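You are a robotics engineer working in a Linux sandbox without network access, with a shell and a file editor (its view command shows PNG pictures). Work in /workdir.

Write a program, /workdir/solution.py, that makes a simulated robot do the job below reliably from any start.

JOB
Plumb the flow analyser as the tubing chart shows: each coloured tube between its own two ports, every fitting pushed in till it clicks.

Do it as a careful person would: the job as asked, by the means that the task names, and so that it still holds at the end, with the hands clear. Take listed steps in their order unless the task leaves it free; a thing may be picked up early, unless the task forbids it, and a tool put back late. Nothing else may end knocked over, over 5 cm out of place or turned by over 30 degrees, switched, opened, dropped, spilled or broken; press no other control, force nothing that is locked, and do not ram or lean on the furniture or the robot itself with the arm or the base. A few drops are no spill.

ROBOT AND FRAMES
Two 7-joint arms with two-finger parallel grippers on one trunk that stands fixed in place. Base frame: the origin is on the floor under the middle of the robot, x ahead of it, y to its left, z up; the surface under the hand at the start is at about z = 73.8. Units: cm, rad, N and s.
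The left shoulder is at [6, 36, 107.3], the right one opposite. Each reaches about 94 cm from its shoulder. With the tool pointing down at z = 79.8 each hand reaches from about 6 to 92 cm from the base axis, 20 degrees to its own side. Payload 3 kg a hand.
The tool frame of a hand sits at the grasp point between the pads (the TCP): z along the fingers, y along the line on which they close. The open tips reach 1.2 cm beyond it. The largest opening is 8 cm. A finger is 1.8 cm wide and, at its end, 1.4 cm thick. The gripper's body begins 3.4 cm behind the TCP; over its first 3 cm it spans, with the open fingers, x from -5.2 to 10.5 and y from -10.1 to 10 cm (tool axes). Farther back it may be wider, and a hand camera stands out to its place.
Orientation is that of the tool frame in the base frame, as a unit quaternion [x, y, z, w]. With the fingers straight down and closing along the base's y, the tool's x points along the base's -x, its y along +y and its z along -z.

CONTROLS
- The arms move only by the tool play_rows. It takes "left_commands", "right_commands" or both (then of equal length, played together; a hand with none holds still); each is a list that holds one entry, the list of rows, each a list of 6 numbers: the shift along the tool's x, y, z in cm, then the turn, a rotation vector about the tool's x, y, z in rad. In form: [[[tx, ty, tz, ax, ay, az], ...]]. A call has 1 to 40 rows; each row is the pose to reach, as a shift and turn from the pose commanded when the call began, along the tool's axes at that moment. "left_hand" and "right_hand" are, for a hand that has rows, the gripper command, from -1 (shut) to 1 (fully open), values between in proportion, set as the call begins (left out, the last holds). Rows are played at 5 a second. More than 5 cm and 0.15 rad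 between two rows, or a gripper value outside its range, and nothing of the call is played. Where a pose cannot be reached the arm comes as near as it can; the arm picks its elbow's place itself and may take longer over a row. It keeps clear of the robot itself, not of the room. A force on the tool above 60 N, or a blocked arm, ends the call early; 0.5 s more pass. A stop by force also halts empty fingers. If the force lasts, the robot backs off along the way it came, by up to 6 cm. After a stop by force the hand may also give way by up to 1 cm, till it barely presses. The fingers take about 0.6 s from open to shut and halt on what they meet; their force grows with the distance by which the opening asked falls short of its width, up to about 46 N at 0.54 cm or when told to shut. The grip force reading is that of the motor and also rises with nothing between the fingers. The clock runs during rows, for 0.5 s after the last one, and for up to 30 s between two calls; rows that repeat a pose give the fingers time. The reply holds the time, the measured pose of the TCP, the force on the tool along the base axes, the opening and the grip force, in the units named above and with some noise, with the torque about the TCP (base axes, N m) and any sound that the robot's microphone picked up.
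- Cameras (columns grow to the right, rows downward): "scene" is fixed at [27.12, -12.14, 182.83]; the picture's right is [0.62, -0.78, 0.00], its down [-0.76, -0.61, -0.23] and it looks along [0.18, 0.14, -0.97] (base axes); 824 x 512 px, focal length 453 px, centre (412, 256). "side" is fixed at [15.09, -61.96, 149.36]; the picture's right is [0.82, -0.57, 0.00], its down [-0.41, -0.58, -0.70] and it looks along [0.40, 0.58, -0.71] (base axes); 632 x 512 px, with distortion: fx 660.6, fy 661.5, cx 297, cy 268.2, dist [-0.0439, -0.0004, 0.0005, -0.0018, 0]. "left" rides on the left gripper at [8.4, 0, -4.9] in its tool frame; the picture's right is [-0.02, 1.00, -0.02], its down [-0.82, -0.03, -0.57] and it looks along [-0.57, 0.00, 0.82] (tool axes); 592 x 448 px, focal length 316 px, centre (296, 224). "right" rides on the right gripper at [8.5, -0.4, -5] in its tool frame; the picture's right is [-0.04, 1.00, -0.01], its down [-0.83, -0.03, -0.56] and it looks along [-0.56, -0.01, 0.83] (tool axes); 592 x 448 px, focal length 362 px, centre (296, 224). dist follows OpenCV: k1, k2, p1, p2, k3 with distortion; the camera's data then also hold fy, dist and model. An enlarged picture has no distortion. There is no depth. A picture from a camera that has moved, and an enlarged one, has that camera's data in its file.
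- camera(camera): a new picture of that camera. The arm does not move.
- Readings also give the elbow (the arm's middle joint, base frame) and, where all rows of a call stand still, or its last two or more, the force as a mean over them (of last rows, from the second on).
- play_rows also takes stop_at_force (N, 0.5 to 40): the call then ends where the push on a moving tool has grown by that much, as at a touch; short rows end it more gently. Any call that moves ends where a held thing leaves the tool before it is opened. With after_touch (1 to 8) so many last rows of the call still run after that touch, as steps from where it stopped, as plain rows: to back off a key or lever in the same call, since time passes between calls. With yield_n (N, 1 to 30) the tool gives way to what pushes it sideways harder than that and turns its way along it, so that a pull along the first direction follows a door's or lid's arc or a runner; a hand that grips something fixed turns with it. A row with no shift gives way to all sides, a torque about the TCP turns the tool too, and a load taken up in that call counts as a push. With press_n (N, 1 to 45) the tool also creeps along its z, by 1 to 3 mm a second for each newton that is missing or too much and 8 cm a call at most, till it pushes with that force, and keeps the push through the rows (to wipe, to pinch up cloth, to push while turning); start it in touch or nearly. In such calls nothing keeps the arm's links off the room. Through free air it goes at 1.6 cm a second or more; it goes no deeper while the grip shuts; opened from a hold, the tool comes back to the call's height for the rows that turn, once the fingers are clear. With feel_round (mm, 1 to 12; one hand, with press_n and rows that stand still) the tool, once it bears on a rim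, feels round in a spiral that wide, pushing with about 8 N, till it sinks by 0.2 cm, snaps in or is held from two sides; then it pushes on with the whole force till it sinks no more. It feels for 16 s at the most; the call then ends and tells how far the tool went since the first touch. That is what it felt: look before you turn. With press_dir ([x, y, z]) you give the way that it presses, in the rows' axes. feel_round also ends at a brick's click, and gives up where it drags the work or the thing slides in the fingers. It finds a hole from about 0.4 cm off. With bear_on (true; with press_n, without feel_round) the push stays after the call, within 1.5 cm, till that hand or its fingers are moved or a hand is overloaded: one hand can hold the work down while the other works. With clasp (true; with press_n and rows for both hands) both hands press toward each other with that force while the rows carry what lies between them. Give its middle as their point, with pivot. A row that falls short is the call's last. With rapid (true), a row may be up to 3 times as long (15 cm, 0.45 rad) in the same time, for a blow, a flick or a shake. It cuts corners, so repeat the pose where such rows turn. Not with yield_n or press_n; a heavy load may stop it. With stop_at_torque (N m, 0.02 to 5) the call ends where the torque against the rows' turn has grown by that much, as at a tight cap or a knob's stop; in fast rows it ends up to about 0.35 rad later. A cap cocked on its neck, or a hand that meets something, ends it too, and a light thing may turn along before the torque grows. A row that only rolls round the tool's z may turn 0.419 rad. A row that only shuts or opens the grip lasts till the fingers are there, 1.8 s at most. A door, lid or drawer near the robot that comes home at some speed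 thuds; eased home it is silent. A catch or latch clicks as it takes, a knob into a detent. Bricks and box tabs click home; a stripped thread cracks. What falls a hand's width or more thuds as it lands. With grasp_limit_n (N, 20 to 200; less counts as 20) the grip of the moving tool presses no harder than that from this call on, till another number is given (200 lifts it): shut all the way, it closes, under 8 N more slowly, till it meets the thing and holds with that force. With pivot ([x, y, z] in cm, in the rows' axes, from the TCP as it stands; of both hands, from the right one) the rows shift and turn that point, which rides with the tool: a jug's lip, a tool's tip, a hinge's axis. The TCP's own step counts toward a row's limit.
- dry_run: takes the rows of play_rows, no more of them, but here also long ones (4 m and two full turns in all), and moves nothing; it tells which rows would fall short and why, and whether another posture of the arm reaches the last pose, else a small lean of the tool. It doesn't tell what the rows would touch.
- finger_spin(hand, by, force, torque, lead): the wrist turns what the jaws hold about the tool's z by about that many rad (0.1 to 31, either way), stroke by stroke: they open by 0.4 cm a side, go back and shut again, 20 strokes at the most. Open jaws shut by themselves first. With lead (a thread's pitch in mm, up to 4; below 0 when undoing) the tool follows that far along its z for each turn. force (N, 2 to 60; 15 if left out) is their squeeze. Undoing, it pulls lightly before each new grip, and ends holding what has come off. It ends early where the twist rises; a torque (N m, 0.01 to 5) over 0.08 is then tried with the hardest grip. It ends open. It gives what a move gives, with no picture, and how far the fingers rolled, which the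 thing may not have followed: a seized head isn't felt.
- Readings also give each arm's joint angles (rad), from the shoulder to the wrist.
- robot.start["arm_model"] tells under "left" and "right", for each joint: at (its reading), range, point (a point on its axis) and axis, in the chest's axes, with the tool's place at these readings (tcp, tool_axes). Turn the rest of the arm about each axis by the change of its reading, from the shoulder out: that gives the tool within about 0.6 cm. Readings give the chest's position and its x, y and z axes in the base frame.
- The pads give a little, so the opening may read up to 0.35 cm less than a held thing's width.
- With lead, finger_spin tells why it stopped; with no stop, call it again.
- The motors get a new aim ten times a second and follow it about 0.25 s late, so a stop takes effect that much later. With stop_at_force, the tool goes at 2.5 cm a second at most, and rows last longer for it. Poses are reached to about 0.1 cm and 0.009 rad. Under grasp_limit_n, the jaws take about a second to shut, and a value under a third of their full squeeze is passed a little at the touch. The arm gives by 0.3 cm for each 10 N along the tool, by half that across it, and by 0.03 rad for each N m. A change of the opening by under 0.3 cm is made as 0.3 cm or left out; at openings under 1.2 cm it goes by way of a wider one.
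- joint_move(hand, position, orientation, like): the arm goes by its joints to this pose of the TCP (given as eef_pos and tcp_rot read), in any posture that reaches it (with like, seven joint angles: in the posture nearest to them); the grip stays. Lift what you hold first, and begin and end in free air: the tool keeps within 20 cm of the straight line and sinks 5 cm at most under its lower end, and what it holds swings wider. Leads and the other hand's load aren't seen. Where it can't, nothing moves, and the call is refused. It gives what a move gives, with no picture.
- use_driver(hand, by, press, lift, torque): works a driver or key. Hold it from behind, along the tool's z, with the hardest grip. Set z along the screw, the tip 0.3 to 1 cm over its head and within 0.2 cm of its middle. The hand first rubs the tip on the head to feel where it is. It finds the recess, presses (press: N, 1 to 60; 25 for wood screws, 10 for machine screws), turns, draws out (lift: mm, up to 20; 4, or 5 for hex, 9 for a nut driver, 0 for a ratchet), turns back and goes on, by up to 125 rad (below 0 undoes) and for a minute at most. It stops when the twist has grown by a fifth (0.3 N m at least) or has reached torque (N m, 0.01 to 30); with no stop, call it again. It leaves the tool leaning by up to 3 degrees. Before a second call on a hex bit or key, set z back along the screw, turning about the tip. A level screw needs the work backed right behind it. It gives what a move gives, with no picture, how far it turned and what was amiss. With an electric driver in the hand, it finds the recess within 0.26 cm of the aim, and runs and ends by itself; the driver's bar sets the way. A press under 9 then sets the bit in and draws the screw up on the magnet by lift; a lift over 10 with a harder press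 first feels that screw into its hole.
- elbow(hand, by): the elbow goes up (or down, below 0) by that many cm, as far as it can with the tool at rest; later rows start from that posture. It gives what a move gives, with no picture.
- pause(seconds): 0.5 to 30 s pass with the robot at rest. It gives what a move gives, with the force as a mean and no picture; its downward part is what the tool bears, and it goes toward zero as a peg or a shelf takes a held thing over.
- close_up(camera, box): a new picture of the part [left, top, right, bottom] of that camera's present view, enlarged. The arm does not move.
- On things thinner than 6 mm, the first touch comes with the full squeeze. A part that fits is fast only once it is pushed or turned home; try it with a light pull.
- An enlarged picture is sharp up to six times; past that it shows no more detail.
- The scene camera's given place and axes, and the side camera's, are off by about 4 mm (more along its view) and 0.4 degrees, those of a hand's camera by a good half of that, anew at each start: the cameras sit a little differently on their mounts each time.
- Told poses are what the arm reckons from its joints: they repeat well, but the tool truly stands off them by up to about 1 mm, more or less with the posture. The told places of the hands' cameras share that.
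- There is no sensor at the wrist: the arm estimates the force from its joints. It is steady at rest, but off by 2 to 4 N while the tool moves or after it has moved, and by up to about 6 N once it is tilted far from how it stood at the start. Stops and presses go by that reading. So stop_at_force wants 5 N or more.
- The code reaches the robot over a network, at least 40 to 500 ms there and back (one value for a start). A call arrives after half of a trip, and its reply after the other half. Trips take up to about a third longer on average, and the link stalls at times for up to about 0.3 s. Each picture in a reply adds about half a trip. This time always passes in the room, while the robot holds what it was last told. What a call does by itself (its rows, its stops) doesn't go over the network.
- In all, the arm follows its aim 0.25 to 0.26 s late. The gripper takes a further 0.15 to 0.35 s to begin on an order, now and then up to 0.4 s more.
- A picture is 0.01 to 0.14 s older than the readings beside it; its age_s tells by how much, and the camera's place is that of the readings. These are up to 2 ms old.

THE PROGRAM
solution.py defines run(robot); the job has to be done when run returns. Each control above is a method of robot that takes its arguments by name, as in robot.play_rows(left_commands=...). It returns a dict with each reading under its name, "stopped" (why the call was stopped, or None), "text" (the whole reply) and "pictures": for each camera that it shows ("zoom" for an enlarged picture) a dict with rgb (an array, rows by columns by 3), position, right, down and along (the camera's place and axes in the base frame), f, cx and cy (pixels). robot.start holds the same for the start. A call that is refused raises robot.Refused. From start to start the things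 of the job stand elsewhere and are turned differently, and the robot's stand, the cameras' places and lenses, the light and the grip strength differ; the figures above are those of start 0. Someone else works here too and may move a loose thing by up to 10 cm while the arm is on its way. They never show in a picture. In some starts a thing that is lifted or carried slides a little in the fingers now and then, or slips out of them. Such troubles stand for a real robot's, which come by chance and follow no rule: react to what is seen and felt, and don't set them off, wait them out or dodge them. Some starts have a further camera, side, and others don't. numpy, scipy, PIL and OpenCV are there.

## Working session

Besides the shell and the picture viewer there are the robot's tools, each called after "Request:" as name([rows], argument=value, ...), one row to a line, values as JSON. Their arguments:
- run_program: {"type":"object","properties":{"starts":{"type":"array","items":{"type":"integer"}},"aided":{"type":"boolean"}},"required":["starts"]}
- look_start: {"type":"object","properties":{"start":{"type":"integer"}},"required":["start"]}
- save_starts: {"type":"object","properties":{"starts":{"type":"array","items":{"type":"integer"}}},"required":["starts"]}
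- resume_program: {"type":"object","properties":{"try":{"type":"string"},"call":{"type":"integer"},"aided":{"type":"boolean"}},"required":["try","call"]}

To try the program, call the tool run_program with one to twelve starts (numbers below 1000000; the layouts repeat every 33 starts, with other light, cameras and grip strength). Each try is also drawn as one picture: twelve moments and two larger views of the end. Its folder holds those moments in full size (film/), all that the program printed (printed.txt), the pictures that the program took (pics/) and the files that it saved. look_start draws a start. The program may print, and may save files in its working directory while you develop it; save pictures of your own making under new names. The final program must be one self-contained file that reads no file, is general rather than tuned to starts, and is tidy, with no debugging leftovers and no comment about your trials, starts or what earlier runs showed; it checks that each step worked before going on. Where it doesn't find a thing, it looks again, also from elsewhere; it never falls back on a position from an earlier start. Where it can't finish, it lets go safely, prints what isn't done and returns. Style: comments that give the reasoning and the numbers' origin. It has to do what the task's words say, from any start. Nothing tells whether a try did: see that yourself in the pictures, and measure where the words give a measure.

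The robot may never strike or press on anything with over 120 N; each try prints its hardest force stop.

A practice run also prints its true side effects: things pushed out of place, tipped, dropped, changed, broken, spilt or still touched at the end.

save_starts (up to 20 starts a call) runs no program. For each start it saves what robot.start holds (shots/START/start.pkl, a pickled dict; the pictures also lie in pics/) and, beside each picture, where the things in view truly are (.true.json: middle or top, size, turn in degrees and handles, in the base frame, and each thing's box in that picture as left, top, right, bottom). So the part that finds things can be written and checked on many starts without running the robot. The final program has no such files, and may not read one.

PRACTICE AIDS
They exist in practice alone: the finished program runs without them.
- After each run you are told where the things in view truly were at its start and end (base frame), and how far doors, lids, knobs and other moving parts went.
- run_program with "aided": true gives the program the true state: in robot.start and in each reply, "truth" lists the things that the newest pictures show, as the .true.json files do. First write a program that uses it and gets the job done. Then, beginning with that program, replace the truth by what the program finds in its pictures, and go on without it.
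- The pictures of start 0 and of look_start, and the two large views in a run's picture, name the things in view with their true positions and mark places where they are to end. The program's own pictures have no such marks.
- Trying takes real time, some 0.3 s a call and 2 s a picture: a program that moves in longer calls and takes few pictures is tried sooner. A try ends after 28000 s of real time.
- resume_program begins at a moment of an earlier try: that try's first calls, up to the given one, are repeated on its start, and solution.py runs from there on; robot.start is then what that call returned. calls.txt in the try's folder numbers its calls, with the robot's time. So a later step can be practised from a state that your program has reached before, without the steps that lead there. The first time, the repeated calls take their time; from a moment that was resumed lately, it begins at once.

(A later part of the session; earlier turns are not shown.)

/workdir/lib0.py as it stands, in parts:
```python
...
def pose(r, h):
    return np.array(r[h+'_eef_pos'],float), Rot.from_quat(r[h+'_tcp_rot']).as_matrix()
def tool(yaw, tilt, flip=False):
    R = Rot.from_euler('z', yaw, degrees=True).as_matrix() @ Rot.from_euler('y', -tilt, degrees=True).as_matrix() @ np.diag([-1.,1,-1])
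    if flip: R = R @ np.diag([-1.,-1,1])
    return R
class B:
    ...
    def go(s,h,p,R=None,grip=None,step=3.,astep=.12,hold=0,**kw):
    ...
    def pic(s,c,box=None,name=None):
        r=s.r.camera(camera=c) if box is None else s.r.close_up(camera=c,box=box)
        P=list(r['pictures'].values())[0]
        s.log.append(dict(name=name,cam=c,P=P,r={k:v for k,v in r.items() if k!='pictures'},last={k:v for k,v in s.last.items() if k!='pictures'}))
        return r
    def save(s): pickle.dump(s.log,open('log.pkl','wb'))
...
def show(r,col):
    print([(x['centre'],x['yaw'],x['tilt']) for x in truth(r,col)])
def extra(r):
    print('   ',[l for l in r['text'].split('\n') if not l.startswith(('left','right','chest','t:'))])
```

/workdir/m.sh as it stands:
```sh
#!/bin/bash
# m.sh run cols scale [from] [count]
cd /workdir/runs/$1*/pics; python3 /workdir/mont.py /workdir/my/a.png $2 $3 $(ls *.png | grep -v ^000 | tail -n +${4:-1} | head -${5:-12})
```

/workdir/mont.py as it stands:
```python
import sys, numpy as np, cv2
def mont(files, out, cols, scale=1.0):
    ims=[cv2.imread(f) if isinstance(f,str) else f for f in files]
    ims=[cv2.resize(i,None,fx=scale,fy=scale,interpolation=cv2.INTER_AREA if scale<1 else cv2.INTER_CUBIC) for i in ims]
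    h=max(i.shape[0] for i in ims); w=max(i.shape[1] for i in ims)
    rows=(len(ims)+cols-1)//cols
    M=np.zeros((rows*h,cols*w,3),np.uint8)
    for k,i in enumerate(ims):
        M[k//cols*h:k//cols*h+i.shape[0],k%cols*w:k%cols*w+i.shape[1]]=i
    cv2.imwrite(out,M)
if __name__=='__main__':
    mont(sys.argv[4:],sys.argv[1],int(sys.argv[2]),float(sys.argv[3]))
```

Request:
run_program(starts=[0], aided=true)

```text
start 0: the program ran to its end; ended at 43 s after 34 calls; force stops 0; side effects: none; picture: runs/005_start0/film.png
truly, at the start (base frame, cm): red analyser tube middle [44.0, 8.5, 74.1]; red tube fitting middle [52.4, 16.0, 74.5], turned -70.0 degrees; red tube fitting middle [55.2, 8.1, 74.5], turned -70.0 degrees; blue analyser tube middle [50.4, -16.1, 74.1]; blue tube fitting middle [61.5, -14.1, 74.5], turned -102.0 degrees; blue tube fitting middle [59.8, -22.3, 74.5], turned -102.0 degrees; yellow analyser tube middle [51.3, 36.9, 74.1]; yellow tube fitting middle [61.7, 41.0, 74.5], turned -91.0 degrees; yellow tube fitting middle [61.7, 32.6, 74.5], turned -91.0 degrees; green analyser tube middle [39.1, -21.6, 74.1]; green tube fitting middle [49.7, -18.0, 74.6], turned -93.0 degrees; green tube fitting middle [49.3, -26.4, 74.5], turned -93.0 degrees; purple analyser tube middle [46.0, -6.3, 74.1]; purple tube fitting middle [56.5, -2.1, 74.5], turned -90.0 degrees; purple tube fitting middle [56.4, -10.5, 74.5], turned -90.0 degrees
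truly, at the end (base frame, cm): red analyser tube middle [44.0, 8.5, 74.1]; red tube fitting middle [52.4, 16.0, 74.5], turned -70.0 degrees; red tube fitting middle [55.2, 8.1, 74.5], turned -70.0 degrees; blue analyser tube middle [55.3, -23.5, 75.2]; blue tube fitting middle [61.4, -14.1, 74.5], turned -79.0 degrees; blue tube fitting middle [68.2, -30.4, 78.3], turned -87.0 degrees; yellow analyser tube middle [51.3, 36.9, 74.1]; yellow tube fitting middle [61.7, 41.0, 74.5], turned -91.0 degrees; yellow tube fitting middle [61.7, 32.6, 74.5], turned -91.0 degrees; green analyser tube middle [39.7, -22.0, 74.1]; green tube fitting middle [50.8, -20.7, 74.5], turned -103.0 degrees; green tube fitting middle [49.1, -26.8, 74.5], turned -95.0 degrees; purple analyser tube middle [46.0, -6.3, 74.1]; purple tube fitting middle [56.5, -2.1, 74.5], turned -90.0 degrees; purple tube fitting middle [56.4, -10.5, 74.5], turned -90.0 degrees; tubing chart middle [90.6, 4.1, 90.9], turned -84.0 degrees
 at [ 66.83 -30.4   79.11] err [ 0.06 -0.03  0.05] [-0.003 -0.001 -0.004] F [-1.8, -0.1, -0.1] op 1.5 46.3
right t 21.6 at [ 67.14 -30.35  79.11] err [-0.03  0.    0.05] [-0.003 -0.001 -0.004] F [-0.3, 0.8, -0.5] op 1.5 46.0
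    []
right t 22.8 at [ 67.29 -30.36  79.09] err [-0.03 -0.02  0.03] [-0.003 -0.001 -0.004] F [-0.6, 1.2, -0.7] op 1.5 45.9
    []
right t 23.9 at [ 67.55 -30.37  79.14] err [ 0.08 -0.03  0.08] [-0.004 -0.001 -0.006] F [-0.2, -1.4, 0.1] op 1.5 46.0
    []
right t 25.1 at [ 67.58 -30.37  79.14] err [-0.04 -0.04  0.08] [-0.004  0.001 -0.006] F [-1.7, -1.7, 0.0] op 1.5 45.8
    []
right t 26.3 at [ 67.69 -30.38  79.14] err [-0.08 -0.06  0.08] [-0.003  0.001 -0.004] F [-4.0, -1.2, 0.3] op 1.5 46.2
    []
right t 27.4 at [ 67.75 -30.37  79.14] err [-0.17 -0.06  0.08] [-0.003  0.003 -0.004] F [-6.6, -1.3, 0.5] op 1.5 46.0
    []
right t 28.6 at [ 67.8  -30.37  79.14] err [-0.27 -0.07  0.08] [-0.003  0.003 -0.006] F [-8.5, -2.6, 1.3] op 1.5 46.4
    []
right t 29.8 at [ 67.88 -30.37  79.12] err [-0.34 -0.07  0.06] [-0.003  0.005 -0.004] F [-11.5, -2.7, 2.2] op 1.5 46.0
    []
right t 30.9 at [ 67.93 -30.37  79.12] err [-0.44 -0.08  0.06] [-0.003  0.005 -0.004] F [-14.0, -3.0, 2.8] op 1.5 46.1
    []
right t 32.1 at [ 68.01 -30.38  79.13] err [-0.51 -0.1   0.07] [-0.005  0.007 -0.004] F [-16.2, -3.2, 2.6] op 1.5 45.6
    []
right t 33.2 at [ 68.04 -30.38  79.09] err [-0.63 -0.11  0.03] [-0.005  0.011 -0.004] F [-19.8, -4.2, 3.4] op 1.5 46.2
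    []
right t 34.4 at [ 68.1  -30.39  79.05] err [-0.72 -0.13 -0.01] [-0.005  0.011 -0.004] F [-22.1, -4.0, 3.7] op 1.5 46.3
    []
right t 35.6 at [ 68.2  -30.37  79.02] err [-0.77 -0.12 -0.04] [-0.007  0.013 -0.005] F [-22.4, -3.9, 2.7] op 1.5 46.0
    []
right t 36.7 at [ 68.41 -30.34  78.95] err [-0.71 -0.09 -0.11] [-0.007  0.013 -0.005] F [-22.3, -3.9, 2.2] op 1.5 45.8
    []
right t 37.9 at [ 68.53 -30.38  78.95] err [-0.74 -0.14 -0.11] [-0.007  0.013 -0.005] F [-22.0, -4.1, 2.6] op 1.5 45.5
    []
[([61.4, -14.1, 74.5], -79.0, 90), ([68.2, -30.4, 78.3], -87.0, 95)]
right t 39.1 at [ 68.49 -30.38  78.99] err [ 0.32 -0.08 -0.07] [-0.003 -0.001 -0.004] F [8.7, -1.6, -4.7] op 1.5 45.9
    []
right t 41.3 at [ 68.49 -30.38  78.99] err [ 0.32 -0.08 -0.07] [-0.003 -0.001 -0.004] F [-0.1, -0.4, -0.5] op 2.6 0.2
    []
right t 42.5 at [ 65.42 -30.47  85.03] err [ 0.04 -0.02 -0.03] [-0.003 -0.001 -0.004] F [0.7, 0.8, 0.4] op 2.6 0.0
    []
[([61.4, -14.1, 74.5], -79.0, 90), ([68.2, -30.4, 78.3], -87.0, 94)]
```

```bash
cd /workdir; grep -v '^    \[\]' runs/005*/printed.txt | head -22; ./m.sh 005 3 1
```

```text
left t 2.2 at [ 44.96  45.04 104.92] err [-0.04  0.04 -0.08] [-0.004 -0.    -0.002] F [1.4, -0.6, 1.1] op 8.0 0.0
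right t 5.0 at [ 59.61 -22.28  79.17] err [ 0.04 -0.03  0.01] [-0.002 -0.     0.002] F [-0.8, 0.3, 0.7] op 2.95 0.1
right t 6.7 at [ 59.58 -22.25  75.57] err [0.01 0.   0.01] [-0.002  0.002  0.004] F [-2.1, 1.9, -0.4] op 2.95 0.1
right t 7.9 at [ 59.58 -22.26  75.38] err [ 0.01 -0.01  0.02] [-0.002  0.002  0.004] F [-1.5, 2.0, -0.2] op 2.95 0.1
right t 9.1 at [ 59.6  -22.27  75.3 ] err [ 0.03 -0.02  0.04] [-0.002  0.002  0.004] F [-1.2, 1.7, 0.5] op 2.95 0.0
right t 10.2 at [ 59.6  -22.27  75.3 ] err [ 0.03 -0.02  0.14] [-0.002  0.002  0.002] F [-1.2, 1.4, 2.5] op 2.95 0.1
right t 11.4 at [ 59.6  -22.27  75.3 ] err [ 0.03 -0.02  0.24] [0.    0.002 0.002] F [-1.9, 0.9, 4.9] op 2.95 0.0
right t 12.5 at [ 59.6  -22.27  75.3 ] err [ 0.03 -0.02  0.34] [0.    0.002 0.002] F [-2.6, 0.6, 7.3] op 2.95 0.0
right t 13.7 at [ 59.6  -22.27  75.3 ] err [ 0.03 -0.02  0.09] [-0.002  0.002  0.002] F [-1.4, 1.3, 2.9] op 2.95 0.1
right t 15.5 at [ 59.59 -22.2   75.3 ] err [0.02 0.05 0.09] [0.    0.002 0.002] F [-1.4, 2.2, 2.6] op 1.5 46.1
right t 16.8 at [ 59.62 -22.26  79.18] err [ 0.05 -0.01  0.02] [-0.002  0.002  0.002] F [-0.9, 1.2, 0.1] op 1.5 46.1
right t 18.8 at [ 62.4  -30.66  79.07] err [ 0.02 -0.05  0.01] [-0.003 -0.001 -0.004] F [-1.0, 1.8, -0.8] op 1.5 46.8
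[([61.6, -14.2, 74.5], -81.0, 90), ([62.6, -30.6, 78.3], -87.0, 90)]
right t 20.5 at [ 66.83 -30.4   79.11] err [ 0.06 -0.03  0.05] [-0.003 -0.001 -0.004] F [-1.8, -0.1, -0.1] op 1.5 46.3
right t 21.6 at [ 67.14 -30.35  79.11] err [-0.03  0.    0.05] [-0.003 -0.001 -0.004] F [-0.3, 0.8, -0.5] op 1.5 46.0
right t 22.8 at [ 67.29 -30.36  79.09] err [-0.03 -0.02  0.03] [-0.003 -0.001 -0.004] F [-0.6, 1.2, -0.7] op 1.5 45.9
right t 23.9 at [ 67.55 -30.37  79.14] err [ 0.08 -0.03  0.08] [-0.004 -0.001 -0.006] F [-0.2, -1.4, 0.1] op 1.5 46.0
right t 25.1 at [ 67.58 -30.37  79.14] err [-0.04 -0.04  0.08] [-0.004  0.001 -0.006] F [-1.7, -1.7, 0.0] op 1.5 45.8
right t 26.3 at [ 67.69 -30.38  79.14] err [-0.08 -0.06  0.08] [-0.003  0.001 -0.004] F [-4.0, -1.2, 0.3] op 1.5 46.2
right t 27.4 at [ 67.75 -30.37  79.14] err [-0.17 -0.06  0.08] [-0.003  0.003 -0.004] F [-6.6, -1.3, 0.5] op 1.5 46.0
right t 28.6 at [ 67.8  -30.37  79.14] err [-0.27 -0.07  0.08] [-0.003  0.003 -0.006] F [-8.5, -2.6, 1.3] op 1.5 46.4
right t 29.8 at [ 67.88 -30.37  79.12] err [-0.34 -0.07  0.06] [-0.003  0.005 -0.004] F [-11.5, -2.7, 2.2] op 1.5 46.0
```

View /workdir/my/a.png

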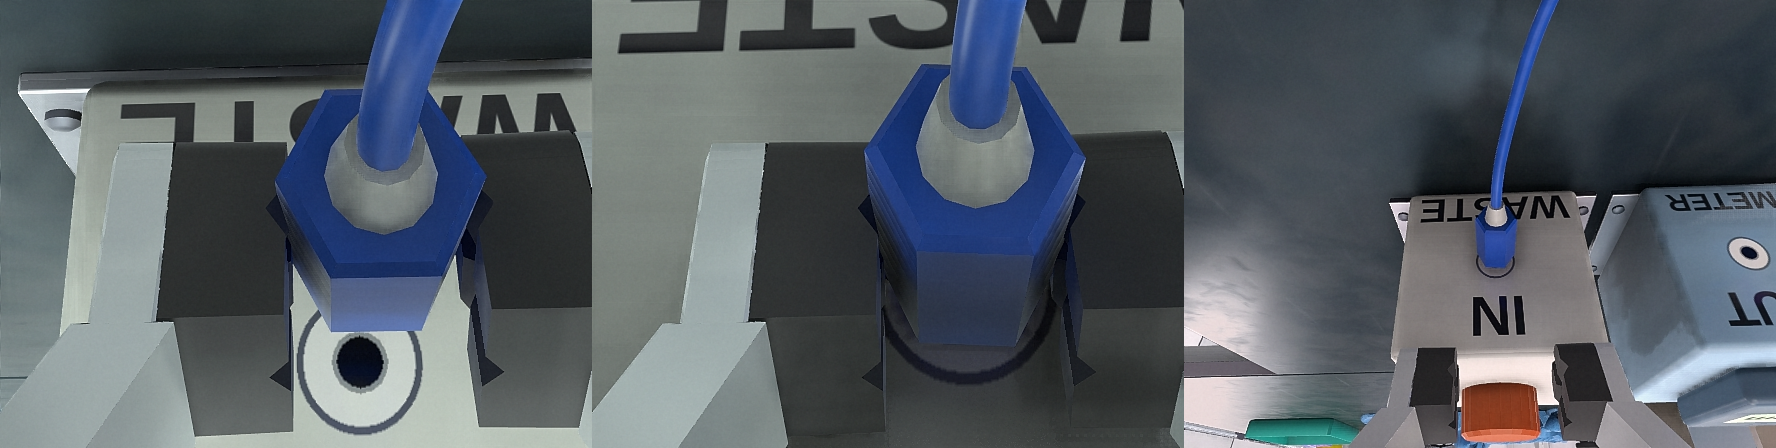

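```bash
cd /workdir; 
cat lib0.py > solution.py; cat >> solution.py <<'E'
def run(robot):
    b=B(robot); h='right'
    b.go('left',[45,45,105])
    c=np.array([59.8,-22.3,74.5]); R=tool(-12,20); off=np.array([0,0,0.7])
    b.go(h,c-R@off+[0,0,4],R,grip=3)
    b.go(h,c-R@off+[0,0,0.05],R,step=1)
    r=b.go(h,c-R@off+[0,0,0.05],R,grip=0,hold=3); extra(r)
    b.go(h,c-R@off+[0,0,4],R,step=1)
    port=np.array([69.61,-30.26,78.45]); yaw=3.1; n=np.array([np.cos(np.radians(yaw)),np.sin(np.radians(yaw)),0]); R=tool(yaw,20)
    b.go(h,port-n*7-R@off,R,step=1.5)
    b.go(h,port-n*2.6-R@off,R,step=1)
    r=b.go(h,port-n*0.6-R@off,R,step=.1,stop_at_force=12); extra(r); print(r[h+'_eef_pos'],r[h+'_force'])
    p=np.array(r[h+'_eef_pos'])
    b.go(h,p,R,grip=2.4,hold=2)
    show(b.pic(h,[216,300,376,448]),'blue')
    q=port-n*4.5+[0,0,0.7]
    b.go(h,q,R,step=1)
    b.go(h,q,R,grip=1.0,hold=3)
    show(b.pic(h,[216,300,376,448]),'blue')
    for d in np.arange(0.2,2.6,0.15):
        r=b.go(h,q+n*d,R,hold=2); extra(r)
        if abs(r[h+'_force'][0])>46: break
    show(b.pic(h,[216,300,376,448]),'blue')
    r=b.go(h,q,R,hold=2); extra(r)
    r=b.go(h,q,R,grip=2.6,hold=3); extra(r)
    r=b.go(h,port-n*4-R@off+[0,0,6],R); extra(r)
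    show(b.pic(h),'blue')
    b.save()
E
```

```text
(no output)
```

Request:
run_program(starts=[0], aided=true)

```text
start 0: the program ran to its end; ended at 43 s after 33 calls; force stops 0; side effects: none; picture: runs/006_start0/film.png
truly, at the start (base frame, cm): red analyser tube middle [44.0, 8.5, 74.1]; red tube fitting middle [52.4, 16.0, 74.5], turned -70.0 degrees; red tube fitting middle [55.2, 8.1, 74.5], turned -70.0 degrees; blue analyser tube middle [50.4, -16.1, 74.1]; blue tube fitting middle [61.5, -14.1, 74.5], turned -102.0 degrees; blue tube fitting middle [59.8, -22.3, 74.5], turned -102.0 degrees; yellow analyser tube middle [51.3, 36.9, 74.1]; yellow tube fitting middle [61.7, 41.0, 74.5], turned -91.0 degrees; yellow tube fitting middle [61.7, 32.6, 74.5], turned -91.0 degrees; green analyser tube middle [39.1, -21.6, 74.1]; green tube fitting middle [49.7, -18.0, 74.6], turned -93.0 degrees; green tube fitting middle [49.3, -26.4, 74.5], turned -93.0 degrees; purple analyser tube middle [46.0, -6.3, 74.1]; purple tube fitting middle [56.5, -2.1, 74.5], turned -90.0 degrees; purple tube fitting middle [56.4, -10.5, 74.5], turned -90.0 degrees
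truly, at the end (base frame, cm): red analyser tube middle [44.0, 8.5, 74.1]; red tube fitting middle [52.4, 16.0, 74.5], turned -70.0 degrees; red tube fitting middle [55.2, 8.1, 74.5], turned -70.0 degrees; blue analyser tube middle [55.3, -23.2, 75.2]; blue tube fitting middle [61.4, -14.1, 74.5], turned -80.0 degrees; blue tube fitting middle [68.2, -30.4, 78.3], turned -87.0 degrees; yellow analyser tube middle [51.3, 36.9, 74.1]; yellow tube fitting middle [61.7, 41.0, 74.5], turned -91.0 degrees; yellow tube fitting middle [61.7, 32.6, 74.5], turned -91.0 degrees; green analyser tube middle [39.7, -21.9, 74.1]; green tube fitting middle [50.7, -20.3, 74.5], turned -104.0 degrees; green tube fitting middle [49.2, -26.8, 74.5], turned -96.0 degrees; purple analyser tube middle [46.0, -6.3, 74.1]; purple tube fitting middle [56.5, -2.1, 74.5], turned -90.0 degrees; purple tube fitting middle [56.4, -10.5, 74.5], turned -90.0 degrees; tubing chart middle [90.6, 4.1, 90.9], turned -84.0 degrees
r [-0.02  0.02  0.06] [0.003 0.003 0.007] F [-2.2, 1.5, -0.8] op 1.0 0.0
[([61.4, -14.1, 74.5], -80.0, 90), ([68.1, -30.4, 78.4], -87.0, 92)]
right t 22.4 at [ 65.29 -30.48  79.18] err [-0.03  0.01  0.03] [0.004 0.003 0.005] F [-2.7, 1.6, -0.9] op 1.0 0.2
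    []
right t 23.5 at [ 65.44 -30.48  79.17] err [-0.03  0.    0.02] [0.003 0.003 0.007] F [-3.4, 1.6, -1.1] op 1.0 0.1
    []
right t 24.7 at [ 65.54 -30.49  79.18] err [-0.08 -0.01  0.03] [0.004 0.003 0.005] F [-4.7, 1.2, -1.0] op 1.0 0.2
    []
right t 25.9 at [ 65.55 -30.45  79.1 ] err [-0.22  0.02 -0.05] [0.002 0.007 0.005] F [-9.1, 0.6, -1.2] op 1.0 0.2
    []
right t 27.0 at [ 65.57 -30.44  79.07] err [-0.35  0.02 -0.08] [0.001 0.011 0.005] F [-13.1, 0.1, -1.0] op 1.0 0.4
    []
right t 28.2 at [ 65.61 -30.46  78.99] err [-0.46 -0.01 -0.16] [0.001 0.014 0.005] F [-17.1, 0.2, -0.3] op 1.0 0.2
    []
right t 29.4 at [ 65.62 -30.46  78.99] err [-0.59 -0.02 -0.16] [0.001 0.016 0.005] F [-19.5, -0.5, -0.5] op 1.0 0.2
    []
right t 30.5 at [ 65.65 -30.48  78.95] err [-0.71 -0.04 -0.2 ] [-0.001  0.017  0.005] F [-23.1, 0.3, -0.5] op 1.0 0.0
    []
right t 31.7 at [ 65.66 -30.47  78.86] err [-0.85 -0.04 -0.29] [-0.001  0.021  0.005] F [-26.6, 0.3, -0.5] op 1.0 0.0
    []
right t 32.9 at [ 65.67 -30.47  78.84] err [-0.99 -0.05 -0.31] [-0.001  0.023  0.005] F [-29.4, -0.4, -0.2] op 1.0 0.2
    []
right t 34.0 at [ 65.7  -30.46  78.79] err [-1.11 -0.05 -0.36] [-0.001  0.028  0.005] F [-32.5, -0.4, -1.2] op 1.0 0.3
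    []
right t 35.2 at [ 65.72 -30.46  78.76] err [-1.24 -0.06 -0.39] [-0.001  0.028  0.005] F [-35.8, -0.5, -0.8] op 1.0 0.7
    []
right t 36.3 at [ 65.75 -30.46  78.71] err [-1.36 -0.06 -0.44] [-0.001  0.032  0.005] F [-39.7, -0.6, -1.4] op 1.0 0.1
    []
right t 37.5 at [ 65.76 -30.45  78.68] err [-1.5  -0.06 -0.47] [-0.001  0.034  0.005] F [-41.3, -1.6, -1.2] op 1.0 0.4
    []
right t 38.6 at [ 65.78 -30.44  78.63] err [-1.63 -0.06 -0.52] [-0.003  0.035  0.004] F [-47.2, -2.8, -1.0] op 1.0 0.4
    []
[([61.4, -14.1, 74.5], -80.0, 90), ([68.2, -30.4, 78.0], -86.0, 104)]
right t 39.9 at [ 65.09 -30.44  79.19] err [-0.03  0.06  0.04] [0.004 0.003 0.005] F [-1.5, 0.8, -1.5] op 1.0 0.0
    []
right t 41.7 at [ 65.09 -30.44  79.18] err [-0.03  0.06  0.03] [0.004 0.003 0.005] F [-1.5, 0.8, -1.6] op 2.6 0.0
    []
right t 42.6 at [ 65.3  -30.47  85.13] err [-0.08  0.02  0.02] [0.003 0.003 0.007] F [0.9, -0.6, 1.3] op 2.6 0.1
    []
[([61.4, -14.1, 74.5], -80.0, 90), ([68.2, -30.4, 78.3], -87.0, 94)]
```

```bash
cd /workdir; grep -v '^    \[\]' runs/006*/printed.txt | sed -n 8,18p; ./m.sh 006 4 0.8
```

```text
STOP stopped in row 16 (right hand): the force on the tool changed by as much as was asked; the commanded pose now lies on the row's line, as far along as the tool got
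    ["stopped in row 16 (right hand): the force on the tool changed by as much as was asked; the commanded pose now lies on the row's line, as far along as the tool got"]
[67.89, -30.4, 79.12] [-2.4, 1.9, -0.9]
right t 18.1 at [ 67.89 -30.41  79.12] err [ 0.   -0.01  0.  ] [0.003 0.003 0.007] F [-2.1, 1.5, 0.1] op 2.4 0.0
[([61.4, -14.1, 74.5], -80.0, 90), ([68.1, -30.4, 78.4], -87.0, 92)]
right t 19.4 at [ 65.09 -30.5   79.21] err [-0.03  0.    0.06] [0.003 0.001 0.007] F [-2.2, 1.4, -1.1] op 2.4 0.0
right t 21.1 at [ 65.1  -30.48  79.21] err [-0.02  0.02  0.06] [0.003 0.003 0.007] F [-2.2, 1.5, -0.8] op 1.0 0.0
[([61.4, -14.1, 74.5], -80.0, 90), ([68.1, -30.4, 78.4], -87.0, 92)]
right t 22.4 at [ 65.29 -30.48  79.18] err [-0.03  0.01  0.03] [0.004 0.003 0.005] F [-2.7, 1.6, -0.9] op 1.0 0.2
right t 23.5 at [ 65.44 -30.48  79.17] err [-0.03  0.    0.02] [0.003 0.003 0.007] F [-3.4, 1.6, -1.1] op 1.0 0.1
right t 24.7 at [ 65.54 -30.49  79.18] err [-0.08 -0.01  0.03] [0.004 0.003 0.005] F [-4.7, 1.2, -1.0] op 1.0 0.2
```

View /workdir/my/a.png

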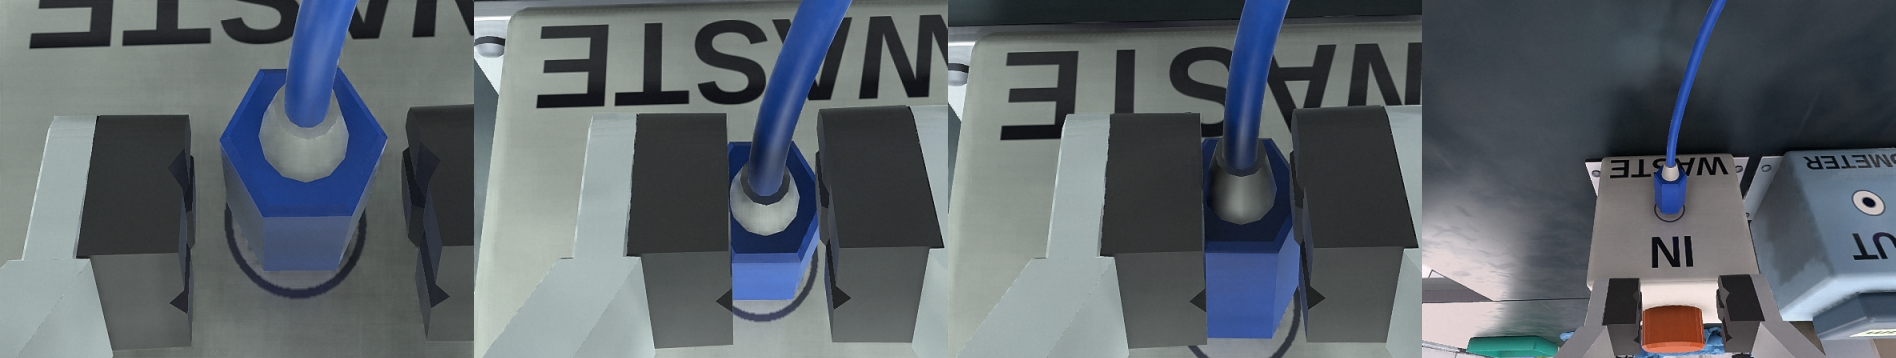

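```bash
cd /workdir; 
cat lib0.py > solution.py; cat >> solution.py <<'E'
def run(robot):
    b=B(robot); h='right'
    print(robot.start['text'])
    b.go(h,[66,-30,92])
    b.go(h,[69.5,-33,92],tool(90,-10),grip=8)
    r=b.pic(h); P=r['pictures'][h]
    d=np.array([69,-30.3,78.4])-P['position']; u=P['cx']+P['f']*(d@P['right'])/(d@P['along']); v=P['cy']+P['f']*(d@P['down'])/(d@P['along'])
    r=b.pic(h,[u-50,v-38,u+50,v+38])
    print(r['truth'])
    b.save()
E
```

```text
(no output)
```

Request:
resume_program(try="006_start0", call=32, aided=true)

```text
start 0: the program ran to its end; ended at 47 s after 4 calls; force stops 0; side effects: none; picture: runs/007_start0/film.png
truly, at the start (base frame, cm): red analyser tube middle [44.0, 8.5, 74.1]; red tube fitting middle [52.4, 16.0, 74.5], turned -70.0 degrees; red tube fitting middle [55.2, 8.1, 74.5], turned -70.0 degrees; blue analyser tube middle [50.4, -16.1, 74.1]; blue tube fitting middle [61.5, -14.1, 74.5], turned -102.0 degrees; blue tube fitting middle [59.8, -22.3, 74.5], turned -102.0 degrees; yellow analyser tube middle [51.3, 36.9, 74.1]; yellow tube fitting middle [61.7, 41.0, 74.5], turned -91.0 degrees; yellow tube fitting middle [61.7, 32.6, 74.5], turned -91.0 degrees; green analyser tube middle [39.1, -21.6, 74.1]; green tube fitting middle [49.7, -18.0, 74.6], turned -93.0 degrees; green tube fitting middle [49.3, -26.4, 74.5], turned -93.0 degrees; purple analyser tube middle [46.0, -6.3, 74.1]; purple tube fitting middle [56.5, -2.1, 74.5], turned -90.0 degrees; purple tube fitting middle [56.4, -10.5, 74.5], turned -90.0 degrees
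truly, at the end (base frame, cm): red analyser tube middle [44.0, 8.5, 74.1]; red tube fitting middle [52.4, 16.0, 74.5], turned -70.0 degrees; red tube fitting middle [55.2, 8.1, 74.5], turned -70.0 degrees; blue analyser tube middle [55.3, -23.2, 75.2]; blue tube fitting middle [61.4, -14.1, 74.5], turned -80.0 degrees; blue tube fitting middle [68.2, -30.4, 78.3], turned -87.0 degrees; yellow analyser tube middle [51.3, 36.9, 74.1]; yellow tube fitting middle [61.7, 41.0, 74.5], turned -91.0 degrees; yellow tube fitting middle [61.7, 32.6, 74.5], turned -91.0 degrees; green analyser tube middle [39.7, -21.9, 74.1]; green tube fitting middle [50.7, -20.3, 74.5], turned -104.0 degrees; green tube fitting middle [49.2, -26.8, 74.5], turned -96.0 degrees; purple analyser tube middle [46.0, -6.3, 74.1]; purple tube fitting middle [56.5, -2.1, 74.5], turned -90.0 degrees; purple tube fitting middle [56.4, -10.5, 74.5], turned -90.0 degrees; tubing chart middle [90.6, 4.1, 90.9], turned -84.0 degrees
6  91.99] err [ 0.01 -0.06 -0.01] [ 0.002 -0.003  0.002] F [-1.1, 0.7, -1.8] op 8.0 0.1
[{'name': 'red analyser tube', 'centre': [44.0, 8.5, 74.1], 'corners': [[53.4, 7.4, 74.5], [50.5, 15.3, 74.5], [37.9, 9.2, 74.0], [39.5, 3.7, 74.0]], 'top_z': 74.5}, {'name': 'red tube fitting', 'centre': [52.4, 16.0, 74.5], 'size': [1.6, 1.4, 4.2], 'yaw': -70.0, 'tilt': 90, 'foot_top_z': [73.8, 75.2]}, {'name': 'red tube fitting', 'centre': [55.2, 8.1, 74.5], 'size': [1.6, 1.4, 4.2], 'yaw': -70.0, 'tilt': 90, 'foot_top_z': [73.8, 75.2]}, {'name': 'blue analyser tube', 'centre': [55.3, -23.2, 75.2], 'corners': [[66.2, -30.5, 78.2], [59.4, -14.5, 74.5], [49.2, -19.1, 74.0], [54.1, -27.4, 75.1]], 'top_z': 78.2}, {'name': 'blue tube fitting', 'centre': [61.4, -14.1, 74.5], 'size': [1.6, 1.4, 4.2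], 'yaw': -80.0, 'tilt': 90, 'foot_top_z': [73.8, 75.2]}, {'name': 'blue tube fitting', 'centre': [68.2, -30.4, 78.3], 'size': [1.6, 1.4, 4.2], 'yaw': -87.0, 'tilt': 94, 'foot_top_z': [77.4, 79.2]}, {'name': 'yellow analyser tube', 'centre': [51.3, 36.9, 74.1], 'corners': [[59.7, 41.0, 74.5], [46.9, 40.5, 74.0], [45.0, 34.2, 74.0], [59.7, 32.6, 74.5]], 'top_z': 74.5}, {'name': 'yellow tube fitting', 'centre': [61.7, 41.0, 74.5], 'size': [1.6, 1.4, 4.2], 'yaw': -91.0, 'tilt': 90, 'foot_top_z': [73.8, 75.2]}, {'name': 'yellow tube fitting', 'centre': [61.7, 32.6, 74.5], 'size': [1.6, 1.4, 4.2], 'yaw': -91.0, 'tilt': 90, 'foot_top_z': [73.8, 75.2]}, {'name': 'green analyser tube', 'centre': [39.7, -21.9, 74.1], 'corners': [[48.8, -19.9, 74.5], [34.2, -18.4, 73.9], [34.2, -24.3, 73.9], [47.2, -26.6, 74.5]], 'top_z': 74.5}, {'name': 'green tube fitting', 'centre': [50.7, -20.3, 74.5], 'size': [1.6, 1.4, 4.2], 'yaw': -104.0, 'tilt': 90, 'foot_top_z': [73.8, 75.3]}, {'name': 'green tube fitting', 'centre': [49.2, -26.8, 74.5], 'size': [1.6, 1.4, 4.2], 'yaw': -96.0, 'tilt': 90, 'foot_top_z': [73.8, 75.2]}, {'name': 'purple analyser tube', 'centre': [46.0, -6.3, 74.1], 'corners': [[54.5, -2.1, 74.5], [41.3, -3.0, 74.0], [39.8, -8.9, 74.0], [54.4, -10.5, 74.5]], 'top_z': 74.5}, {'name': 'purple tube fitting', 'centre': [56.5, -2.1, 74.5], 'size': [1.6, 1.4, 4.2], 'yaw': -90.0, 'tilt': 90, 'foot_top_z': [73.8, 75.2]}, {'name': 'purple tube fitting', 'centre': [56.4, -10.5, 74.5], 'size': [1.6, 1.4, 4.2], 'yaw': -90.0, 'tilt': 90, 'foot_top_z': [73.8, 75.2]}, {'name': 'tubing chart', 'centre': [90.6, 4.1, 90.9], 'size': [44.3, 15.8, 34.1], 'yaw': -84.0, 'tilt': 0, 'foot_top_z': [73.8, 107.9]}]
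```

```bash
cd /workdir; ./m.sh 007 2 1
```

```text
(no output)
```

View /workdir/my/a.png

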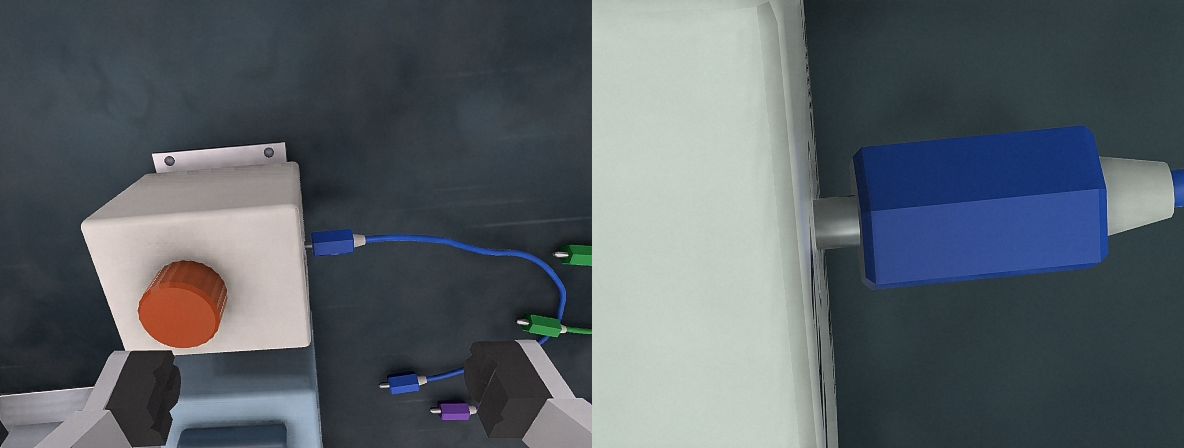

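```bash
cd /workdir; sed -n 8,15p runs/006*/calls.txt
cat lib0.py > solution.py; cat >> solution.py <<'E'
def run(robot):
    b=B(robot); h='right'
    port=np.array([69.61,-30.26,78.45]); yaw=3.1; n=np.array([np.cos(np.radians(yaw)),np.sin(np.radians(yaw)),0]); R=tool(yaw,20)
    q=port-n*4.5+[0,-0.05,0.75]
    corr=np.zeros(3)
    for d in np.arange(0.4,3.2,0.15):
        r=b.go(h,q+n*d+corr,R,hold=2); extra(r)
        e=pose(r,h)[0]-q; e-=n*(e@n); corr-=e*0.8; corr[2]+=0.04
        if abs(r[h+'_force'][0])>52: break
    show(b.pic(h,[216,300,376,448]),'blue')
    r=b.go(h,q,R,hold=2); extra(r)
    r=b.go(h,q,R,grip=2.6,hold=3); extra(r)
    r=b.go(h,q+[0,0,6],R); extra(r)
    show(b.pic(h),'blue')
    b.save()
E
```

```text
8 16.9 s play_rows
9 18.1 s play_rows
10 18.1 s close_up
11 19.4 s play_rows
12 21.1 s play_rows
13 21.2 s close_up
14 22.4 s play_rows
15 23.5 s play_rows
```

Request:
resume_program(try="006_start0", call=12, aided=true)

```text
start 0: the program ran to its end; ended at 46 s after 23 calls; force stops 0; side effects: none; picture: runs/008_start0/film.png
truly, at the start (base frame, cm): red analyser tube middle [44.0, 8.5, 74.1]; red tube fitting middle [52.4, 16.0, 74.5], turned -70.0 degrees; red tube fitting middle [55.2, 8.1, 74.5], turned -70.0 degrees; blue analyser tube middle [50.4, -16.1, 74.1]; blue tube fitting middle [61.5, -14.1, 74.5], turned -102.0 degrees; blue tube fitting middle [59.8, -22.3, 74.5], turned -102.0 degrees; yellow analyser tube middle [51.3, 36.9, 74.1]; yellow tube fitting middle [61.7, 41.0, 74.5], turned -91.0 degrees; yellow tube fitting middle [61.7, 32.6, 74.5], turned -91.0 degrees; green analyser tube middle [39.1, -21.6, 74.1]; green tube fitting middle [49.7, -18.0, 74.6], turned -93.0 degrees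; green tube fitting middle [49.3, -26.4, 74.5], turned -93.0 degrees; purple analyser tube middle [46.0, -6.3, 74.1]; purple tube fitting middle [56.5, -2.1, 74.5], turned -90.0 degrees; purple tube fitting middle [56.4, -10.5, 74.5], turned -90.0 degrees
truly, at the end (base frame, cm): red analyser tube middle [44.0, 8.5, 74.1]; red tube fitting middle [52.4, 16.0, 74.5], turned -70.0 degrees; red tube fitting middle [55.2, 8.1, 74.5], turned -70.0 degrees; blue analyser tube middle [55.6, -23.2, 75.4]; blue tube fitting middle [61.4, -14.1, 74.5], turned -80.0 degrees; blue tube fitting middle [68.7, -30.4, 78.5], turned -87.0 degrees; yellow analyser tube middle [51.3, 36.9, 74.1]; yellow tube fitting middle [61.7, 41.0, 74.5], turned -91.0 degrees; yellow tube fitting middle [61.7, 32.6, 74.5], turned -91.0 degrees; green analyser tube middle [39.7, -21.9, 74.1]; green tube fitting middle [50.7, -20.3, 74.5], turned -103.0 degrees; green tube fitting middle [49.2, -26.8, 74.5], turned -96.0 degrees; purple analyser tube middle [46.0, -6.3, 74.1]; purple tube fitting middle [56.5, -2.1, 74.5], turned -90.0 degrees; purple tube fitting middle [56.4, -10.5, 74.5], turned -90.0 degrees; tubing chart middle [90.6, 4.1, 90.9], turned -84.0 degrees
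5.55 -30.49  79.22] err [-0.26 -0.   -0.07] [-0.005  0.001 -0.004] F [-8.0, 2.1, -1.1] op 1.0 0.1
    []
right t 25.8 at [ 65.59 -30.55  79.15] err [-0.38 -0.04 -0.16] [-0.005  0.007 -0.004] F [-12.7, 2.5, -1.4] op 1.0 0.0
    []
right t 26.9 at [ 65.61 -30.56  79.13] err [-0.5  -0.08 -0.26] [-0.005  0.009 -0.004] F [-14.8, 2.4, -1.4] op 1.0 0.1
    []
right t 28.1 at [ 65.7  -30.52  79.22] err [-0.56 -0.07 -0.27] [-0.005  0.011 -0.004] F [-17.6, 1.6, -1.5] op 1.0 0.0
    []
right t 29.2 at [ 65.85 -30.5   79.32] err [-0.56 -0.06 -0.19] [-0.005  0.011 -0.004] F [-17.7, 1.4, -1.3] op 1.0 0.1
    []
right t 30.4 at [ 66.01 -30.47  79.3 ] err [-0.55 -0.02 -0.16] [-0.005  0.011 -0.004] F [-17.4, 1.5, -0.7] op 1.0 0.0
    ['heard: snap']
right t 31.6 at [ 66.12 -30.52  79.21] err [-0.59 -0.06 -0.21] [-0.005  0.011 -0.004] F [-17.5, 1.6, -1.1] op 1.0 0.0
    []
right t 32.8 at [ 66.12 -30.52  79.21] err [-0.74 -0.08 -0.24] [-0.005  0.011 -0.004] F [-21.5, 0.6, 0.6] op 1.0 0.2
    []
right t 33.9 at [ 66.13 -30.51  79.23] err [-0.88 -0.09 -0.25] [-0.007  0.015 -0.005] F [-26.9, -0.5, 0.7] op 1.02 0.2
    []
right t 35.1 at [ 66.14 -30.51  79.24] err [-1.02 -0.11 -0.26] [-0.01   0.019 -0.003] F [-30.8, -0.2, 1.7] op 1.02 0.4
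    []
right t 36.3 at [ 66.15 -30.51  79.24] err [-1.16 -0.13 -0.26] [-0.01   0.021 -0.003] F [-33.2, -1.0, 2.4] op 1.02 0.6
    []
right t 37.4 at [ 66.15 -30.48  79.25] err [-1.31 -0.12 -0.26] [-0.01   0.021 -0.003] F [-37.4, -0.8, 3.3] op 1.02 0.5
    []
right t 38.6 at [ 66.14 -30.47  79.26] err [-1.47 -0.1  -0.25] [-0.01   0.023 -0.003] F [-41.4, -0.8, 4.2] op 1.0 0.3
    []
right t 39.8 at [ 66.14 -30.47  79.26] err [-1.62 -0.09 -0.24] [-0.012  0.025 -0.003] F [-45.7, -1.1, 5.3] op 1.02 0.3
    []
right t 40.9 at [ 66.15 -30.47  79.24] err [-1.76 -0.07 -0.26] [-0.01   0.029 -0.001] F [-51.6, 0.1, 6.6] op 1.0 0.3
    []
right t 42.1 at [ 66.15 -30.47  79.25] err [-1.91 -0.06 -0.25] [-0.01   0.031 -0.003] F [-54.0, -1.1, 7.2] op 1.0 0.1
    []
[([61.4, -14.1, 74.5], -80.0, 90), ([68.7, -30.4, 78.4], -87.0, 90)]
right t 43.3 at [ 65.12 -30.5   79.23] err [0.   0.05 0.03] [-0.003 -0.003 -0.004] F [-1.2, -0.2, -0.3] op 1.0 0.1
    []
right t 45.1 at [ 65.13 -30.5   79.23] err [0.01 0.05 0.03] [-0.003 -0.003 -0.004] F [-1.2, -0.1, -0.3] op 2.6 0.0
    []
right t 46.1 at [ 65.09 -30.55  85.13] err [-0.03  0.   -0.07] [-0.005 -0.003 -0.004] F [0.6, 0.0, 0.2] op 2.6 0.1
    []
[([61.4, -14.1, 74.5], -80.0, 90), ([68.7, -30.4, 78.5], -87.0, 90)]
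```

```bash
cd /workdir
cat lib0.py > solution.py; cat >> solution.py <<'E'
def run(robot):
    b=B(robot); h='left'
    b.go('right',[50,-45,92],tool(90,50))
    c=np.array([55.2,8.1,74.5]); R=tool(20,20); off=np.array([0,0,0.75])
    b.go(h,c-R@off+[0,0,4],R,grip=3)
    b.go(h,c-R@off+[0,0,0.05],R,step=1)
    r=b.go(h,c-R@off+[0,0,0.05],R,grip=0,hold=3); extra(r)
    R=tool(0,20)
    for p in [(55,8,85),(55,8,95),(55,8,105),(55,8,115),(55,8,105),(55,8,95),(55,8,85),(62,8,80)]:
        r=b.go(h,p,R,step=1,hold=4); extra(r)
        show(b.pic('right'),'red')
    show(b.pic('scene'),'red')
    b.save()
E
```

```text
(no output)
```

Request:
run_program(starts=[0], aided=true)

```text
start 0: the program ran to its end; ended at 39 s after 21 calls; force stops 0; side effects: fia red b is still touched; picture: runs/009_start0/film.png
truly, at the start (base frame, cm): red analyser tube middle [44.0, 8.5, 74.1]; red tube fitting middle [52.4, 16.0, 74.5], turned -70.0 degrees; red tube fitting middle [55.2, 8.1, 74.5], turned -70.0 degrees; blue analyser tube middle [50.4, -16.1, 74.1]; blue tube fitting middle [61.5, -14.1, 74.5], turned -102.0 degrees; blue tube fitting middle [59.8, -22.3, 74.5], turned -102.0 degrees; yellow analyser tube middle [51.3, 36.9, 74.1]; yellow tube fitting middle [61.7, 41.0, 74.5], turned -91.0 degrees; yellow tube fitting middle [61.7, 32.6, 74.5], turned -91.0 degrees; green analyser tube middle [39.1, -21.6, 74.1]; green tube fitting middle [49.7, -18.0, 74.6], turned -93.0 degrees; green tube fitting middle [49.3, -26.4, 74.5], turned -93.0 degrees; purple analyser tube middle [46.0, -6.3, 74.1]; purple tube fitting middle [56.5, -2.1, 74.5], turned -90.0 degrees; purple tube fitting middle [56.4, -10.5, 74.5], turned -90.0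 degrees
truly, at the end (base frame, cm): red analyser tube middle [49.8, 9.1, 75.2]; red tube fitting middle [55.6, 17.3, 74.5], turned -68.0 degrees; red tube fitting middle [62.4, 7.9, 79.2], turned -90.0 degrees; blue analyser tube middle [50.4, -16.1, 74.1]; blue tube fitting middle [61.5, -14.1, 74.5], turned -102.0 degrees; blue tube fitting middle [59.8, -22.3, 74.5], turned -102.0 degrees; yellow analyser tube middle [51.3, 36.9, 74.1]; yellow tube fitting middle [61.7, 41.0, 74.5], turned -91.0 degrees; yellow tube fitting middle [61.7, 32.6, 74.5], turned -91.0 degrees; green analyser tube middle [39.1, -21.6, 74.1]; green tube fitting middle [49.7, -18.0, 74.6], turned -93.0 degrees; green tube fitting middle [49.3, -26.4, 74.5], turned -93.0 degrees; purple analyser tube middle [46.0, -6.3, 74.1]; purple tube fitting middle [56.5, -2.1, 74.5], turned -90.0 degrees; purple tube fitting middle [56.4, -10.5, 74.5], turned -90.0 degrees; tubing chart middle [90.6, 4.1, 90.9], turned -84.0 degrees
right t 3.8 at [ 49.97 -45.05  91.97] err [-0.03 -0.05 -0.03] [ 0.    -0.005 -0.002] F [-0.1, 0.4, 0.7] op 8.0 0.1
left t 7.7 at [54.89  8.02 79.18] err [-0.07  0.01 -0.02] [ 0.001 -0.004 -0.002] F [1.3, -2.0, 1.1] op 2.95 0.1
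left t 9.0 at [54.86  8.05 75.28] err [-0.1   0.04  0.03] [-0.002 -0.002 -0.002] F [0.5, -0.9, 0.7] op 2.95 0.1
left t 11.5 at [54.94  7.98 75.27] err [-0.02 -0.03  0.02] [-0.002 -0.002 -0.002] F [-0.5, 0.8, 0.3] op 1.5 45.6
    []
left t 14.9 at [54.97  8.02 85.  ] err [-0.03  0.02  0.  ] [-0.    -0.003  0.002] F [3.7, 0.6, -2.0] op 1.5 45.7
    []
[([52.2, 16.7, 74.5], -71.0, 90), ([55.4, 8.0, 84.3], -90.0, 90)]
left t 18.4 at [54.99  7.92 94.98] err [-0.01 -0.08 -0.02] [-0.    -0.003  0.002] F [-0.3, 1.6, 0.8] op 1.5 46.1
    []
[([52.8, 17.1, 74.8], -35.0, 74), ([55.4, 7.9, 94.3], -90.0, 90)]
left t 21.8 at [ 54.97   8.03 105.  ] err [-0.03  0.03  0.  ] [-0.    -0.003  0.002] F [0.9, -1.3, -0.4] op 1.5 45.6
    []
[([52.7, 16.7, 75.4], 45.0, 45), ([55.3, 8.0, 104.3], -90.0, 90)]
left t 25.3 at [ 55.     8.01 114.99] err [ 0.    0.01 -0.01] [-0.    -0.003  0.002] F [1.5, -1.0, -1.2] op 1.5 46.2
    []
[([48.9, 10.1, 80.0], 79.0, 7), ([55.3, 7.9, 114.2], -90.0, 90)]
left t 28.8 at [ 54.95   7.94 105.01] err [-0.05 -0.06  0.01] [-0.    -0.003  0.002] F [0.9, 0.5, 0.5] op 1.5 46.0
    []
[([47.7, 9.2, 75.6], 68.0, 36), ([55.3, 7.9, 104.3], -90.0, 90)]
left t 32.2 at [54.97  7.95 95.  ] err [-0.03 -0.05  0.  ] [-0.    -0.001  0.002] F [1.2, -0.1, 0.9] op 1.32 46.1
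    []
[([49.6, 11.8, 75.0], -52.0, 65), ([55.3, 7.9, 94.2], -90.0, 91)]
left t 35.7 at [54.93  7.99 85.04] err [-0.07 -0.01  0.04] [-0.    -0.003  0.002] F [1.7, 1.0, 0.8] op 1.32 46.6
    []
[([52.7, 14.6, 74.6], -86.0, 90), ([55.3, 7.9, 84.2], -90.0, 91)]
left t 39.0 at [62.    7.94 80.02] err [ 0.   -0.06  0.02] [-0.    -0.003  0.002] F [0.7, 0.6, 2.1] op 1.32 46.3
    []
[([55.6, 17.3, 74.5], -68.0, 90), ([62.4, 7.9, 79.2], -90.0, 91)]
[([55.6, 17.3, 74.5], -68.0, 90), ([62.4, 7.9, 79.2], -90.0, 91)]
```

```bash
cd /workdir; ./m.sh 009 3 0.7; python3 -c "
import cv2; a=cv2.imread('my/a.png'); cv2.imwrite('my/a.png',a[::-1,::-1])"
```

```text
(no output)
```

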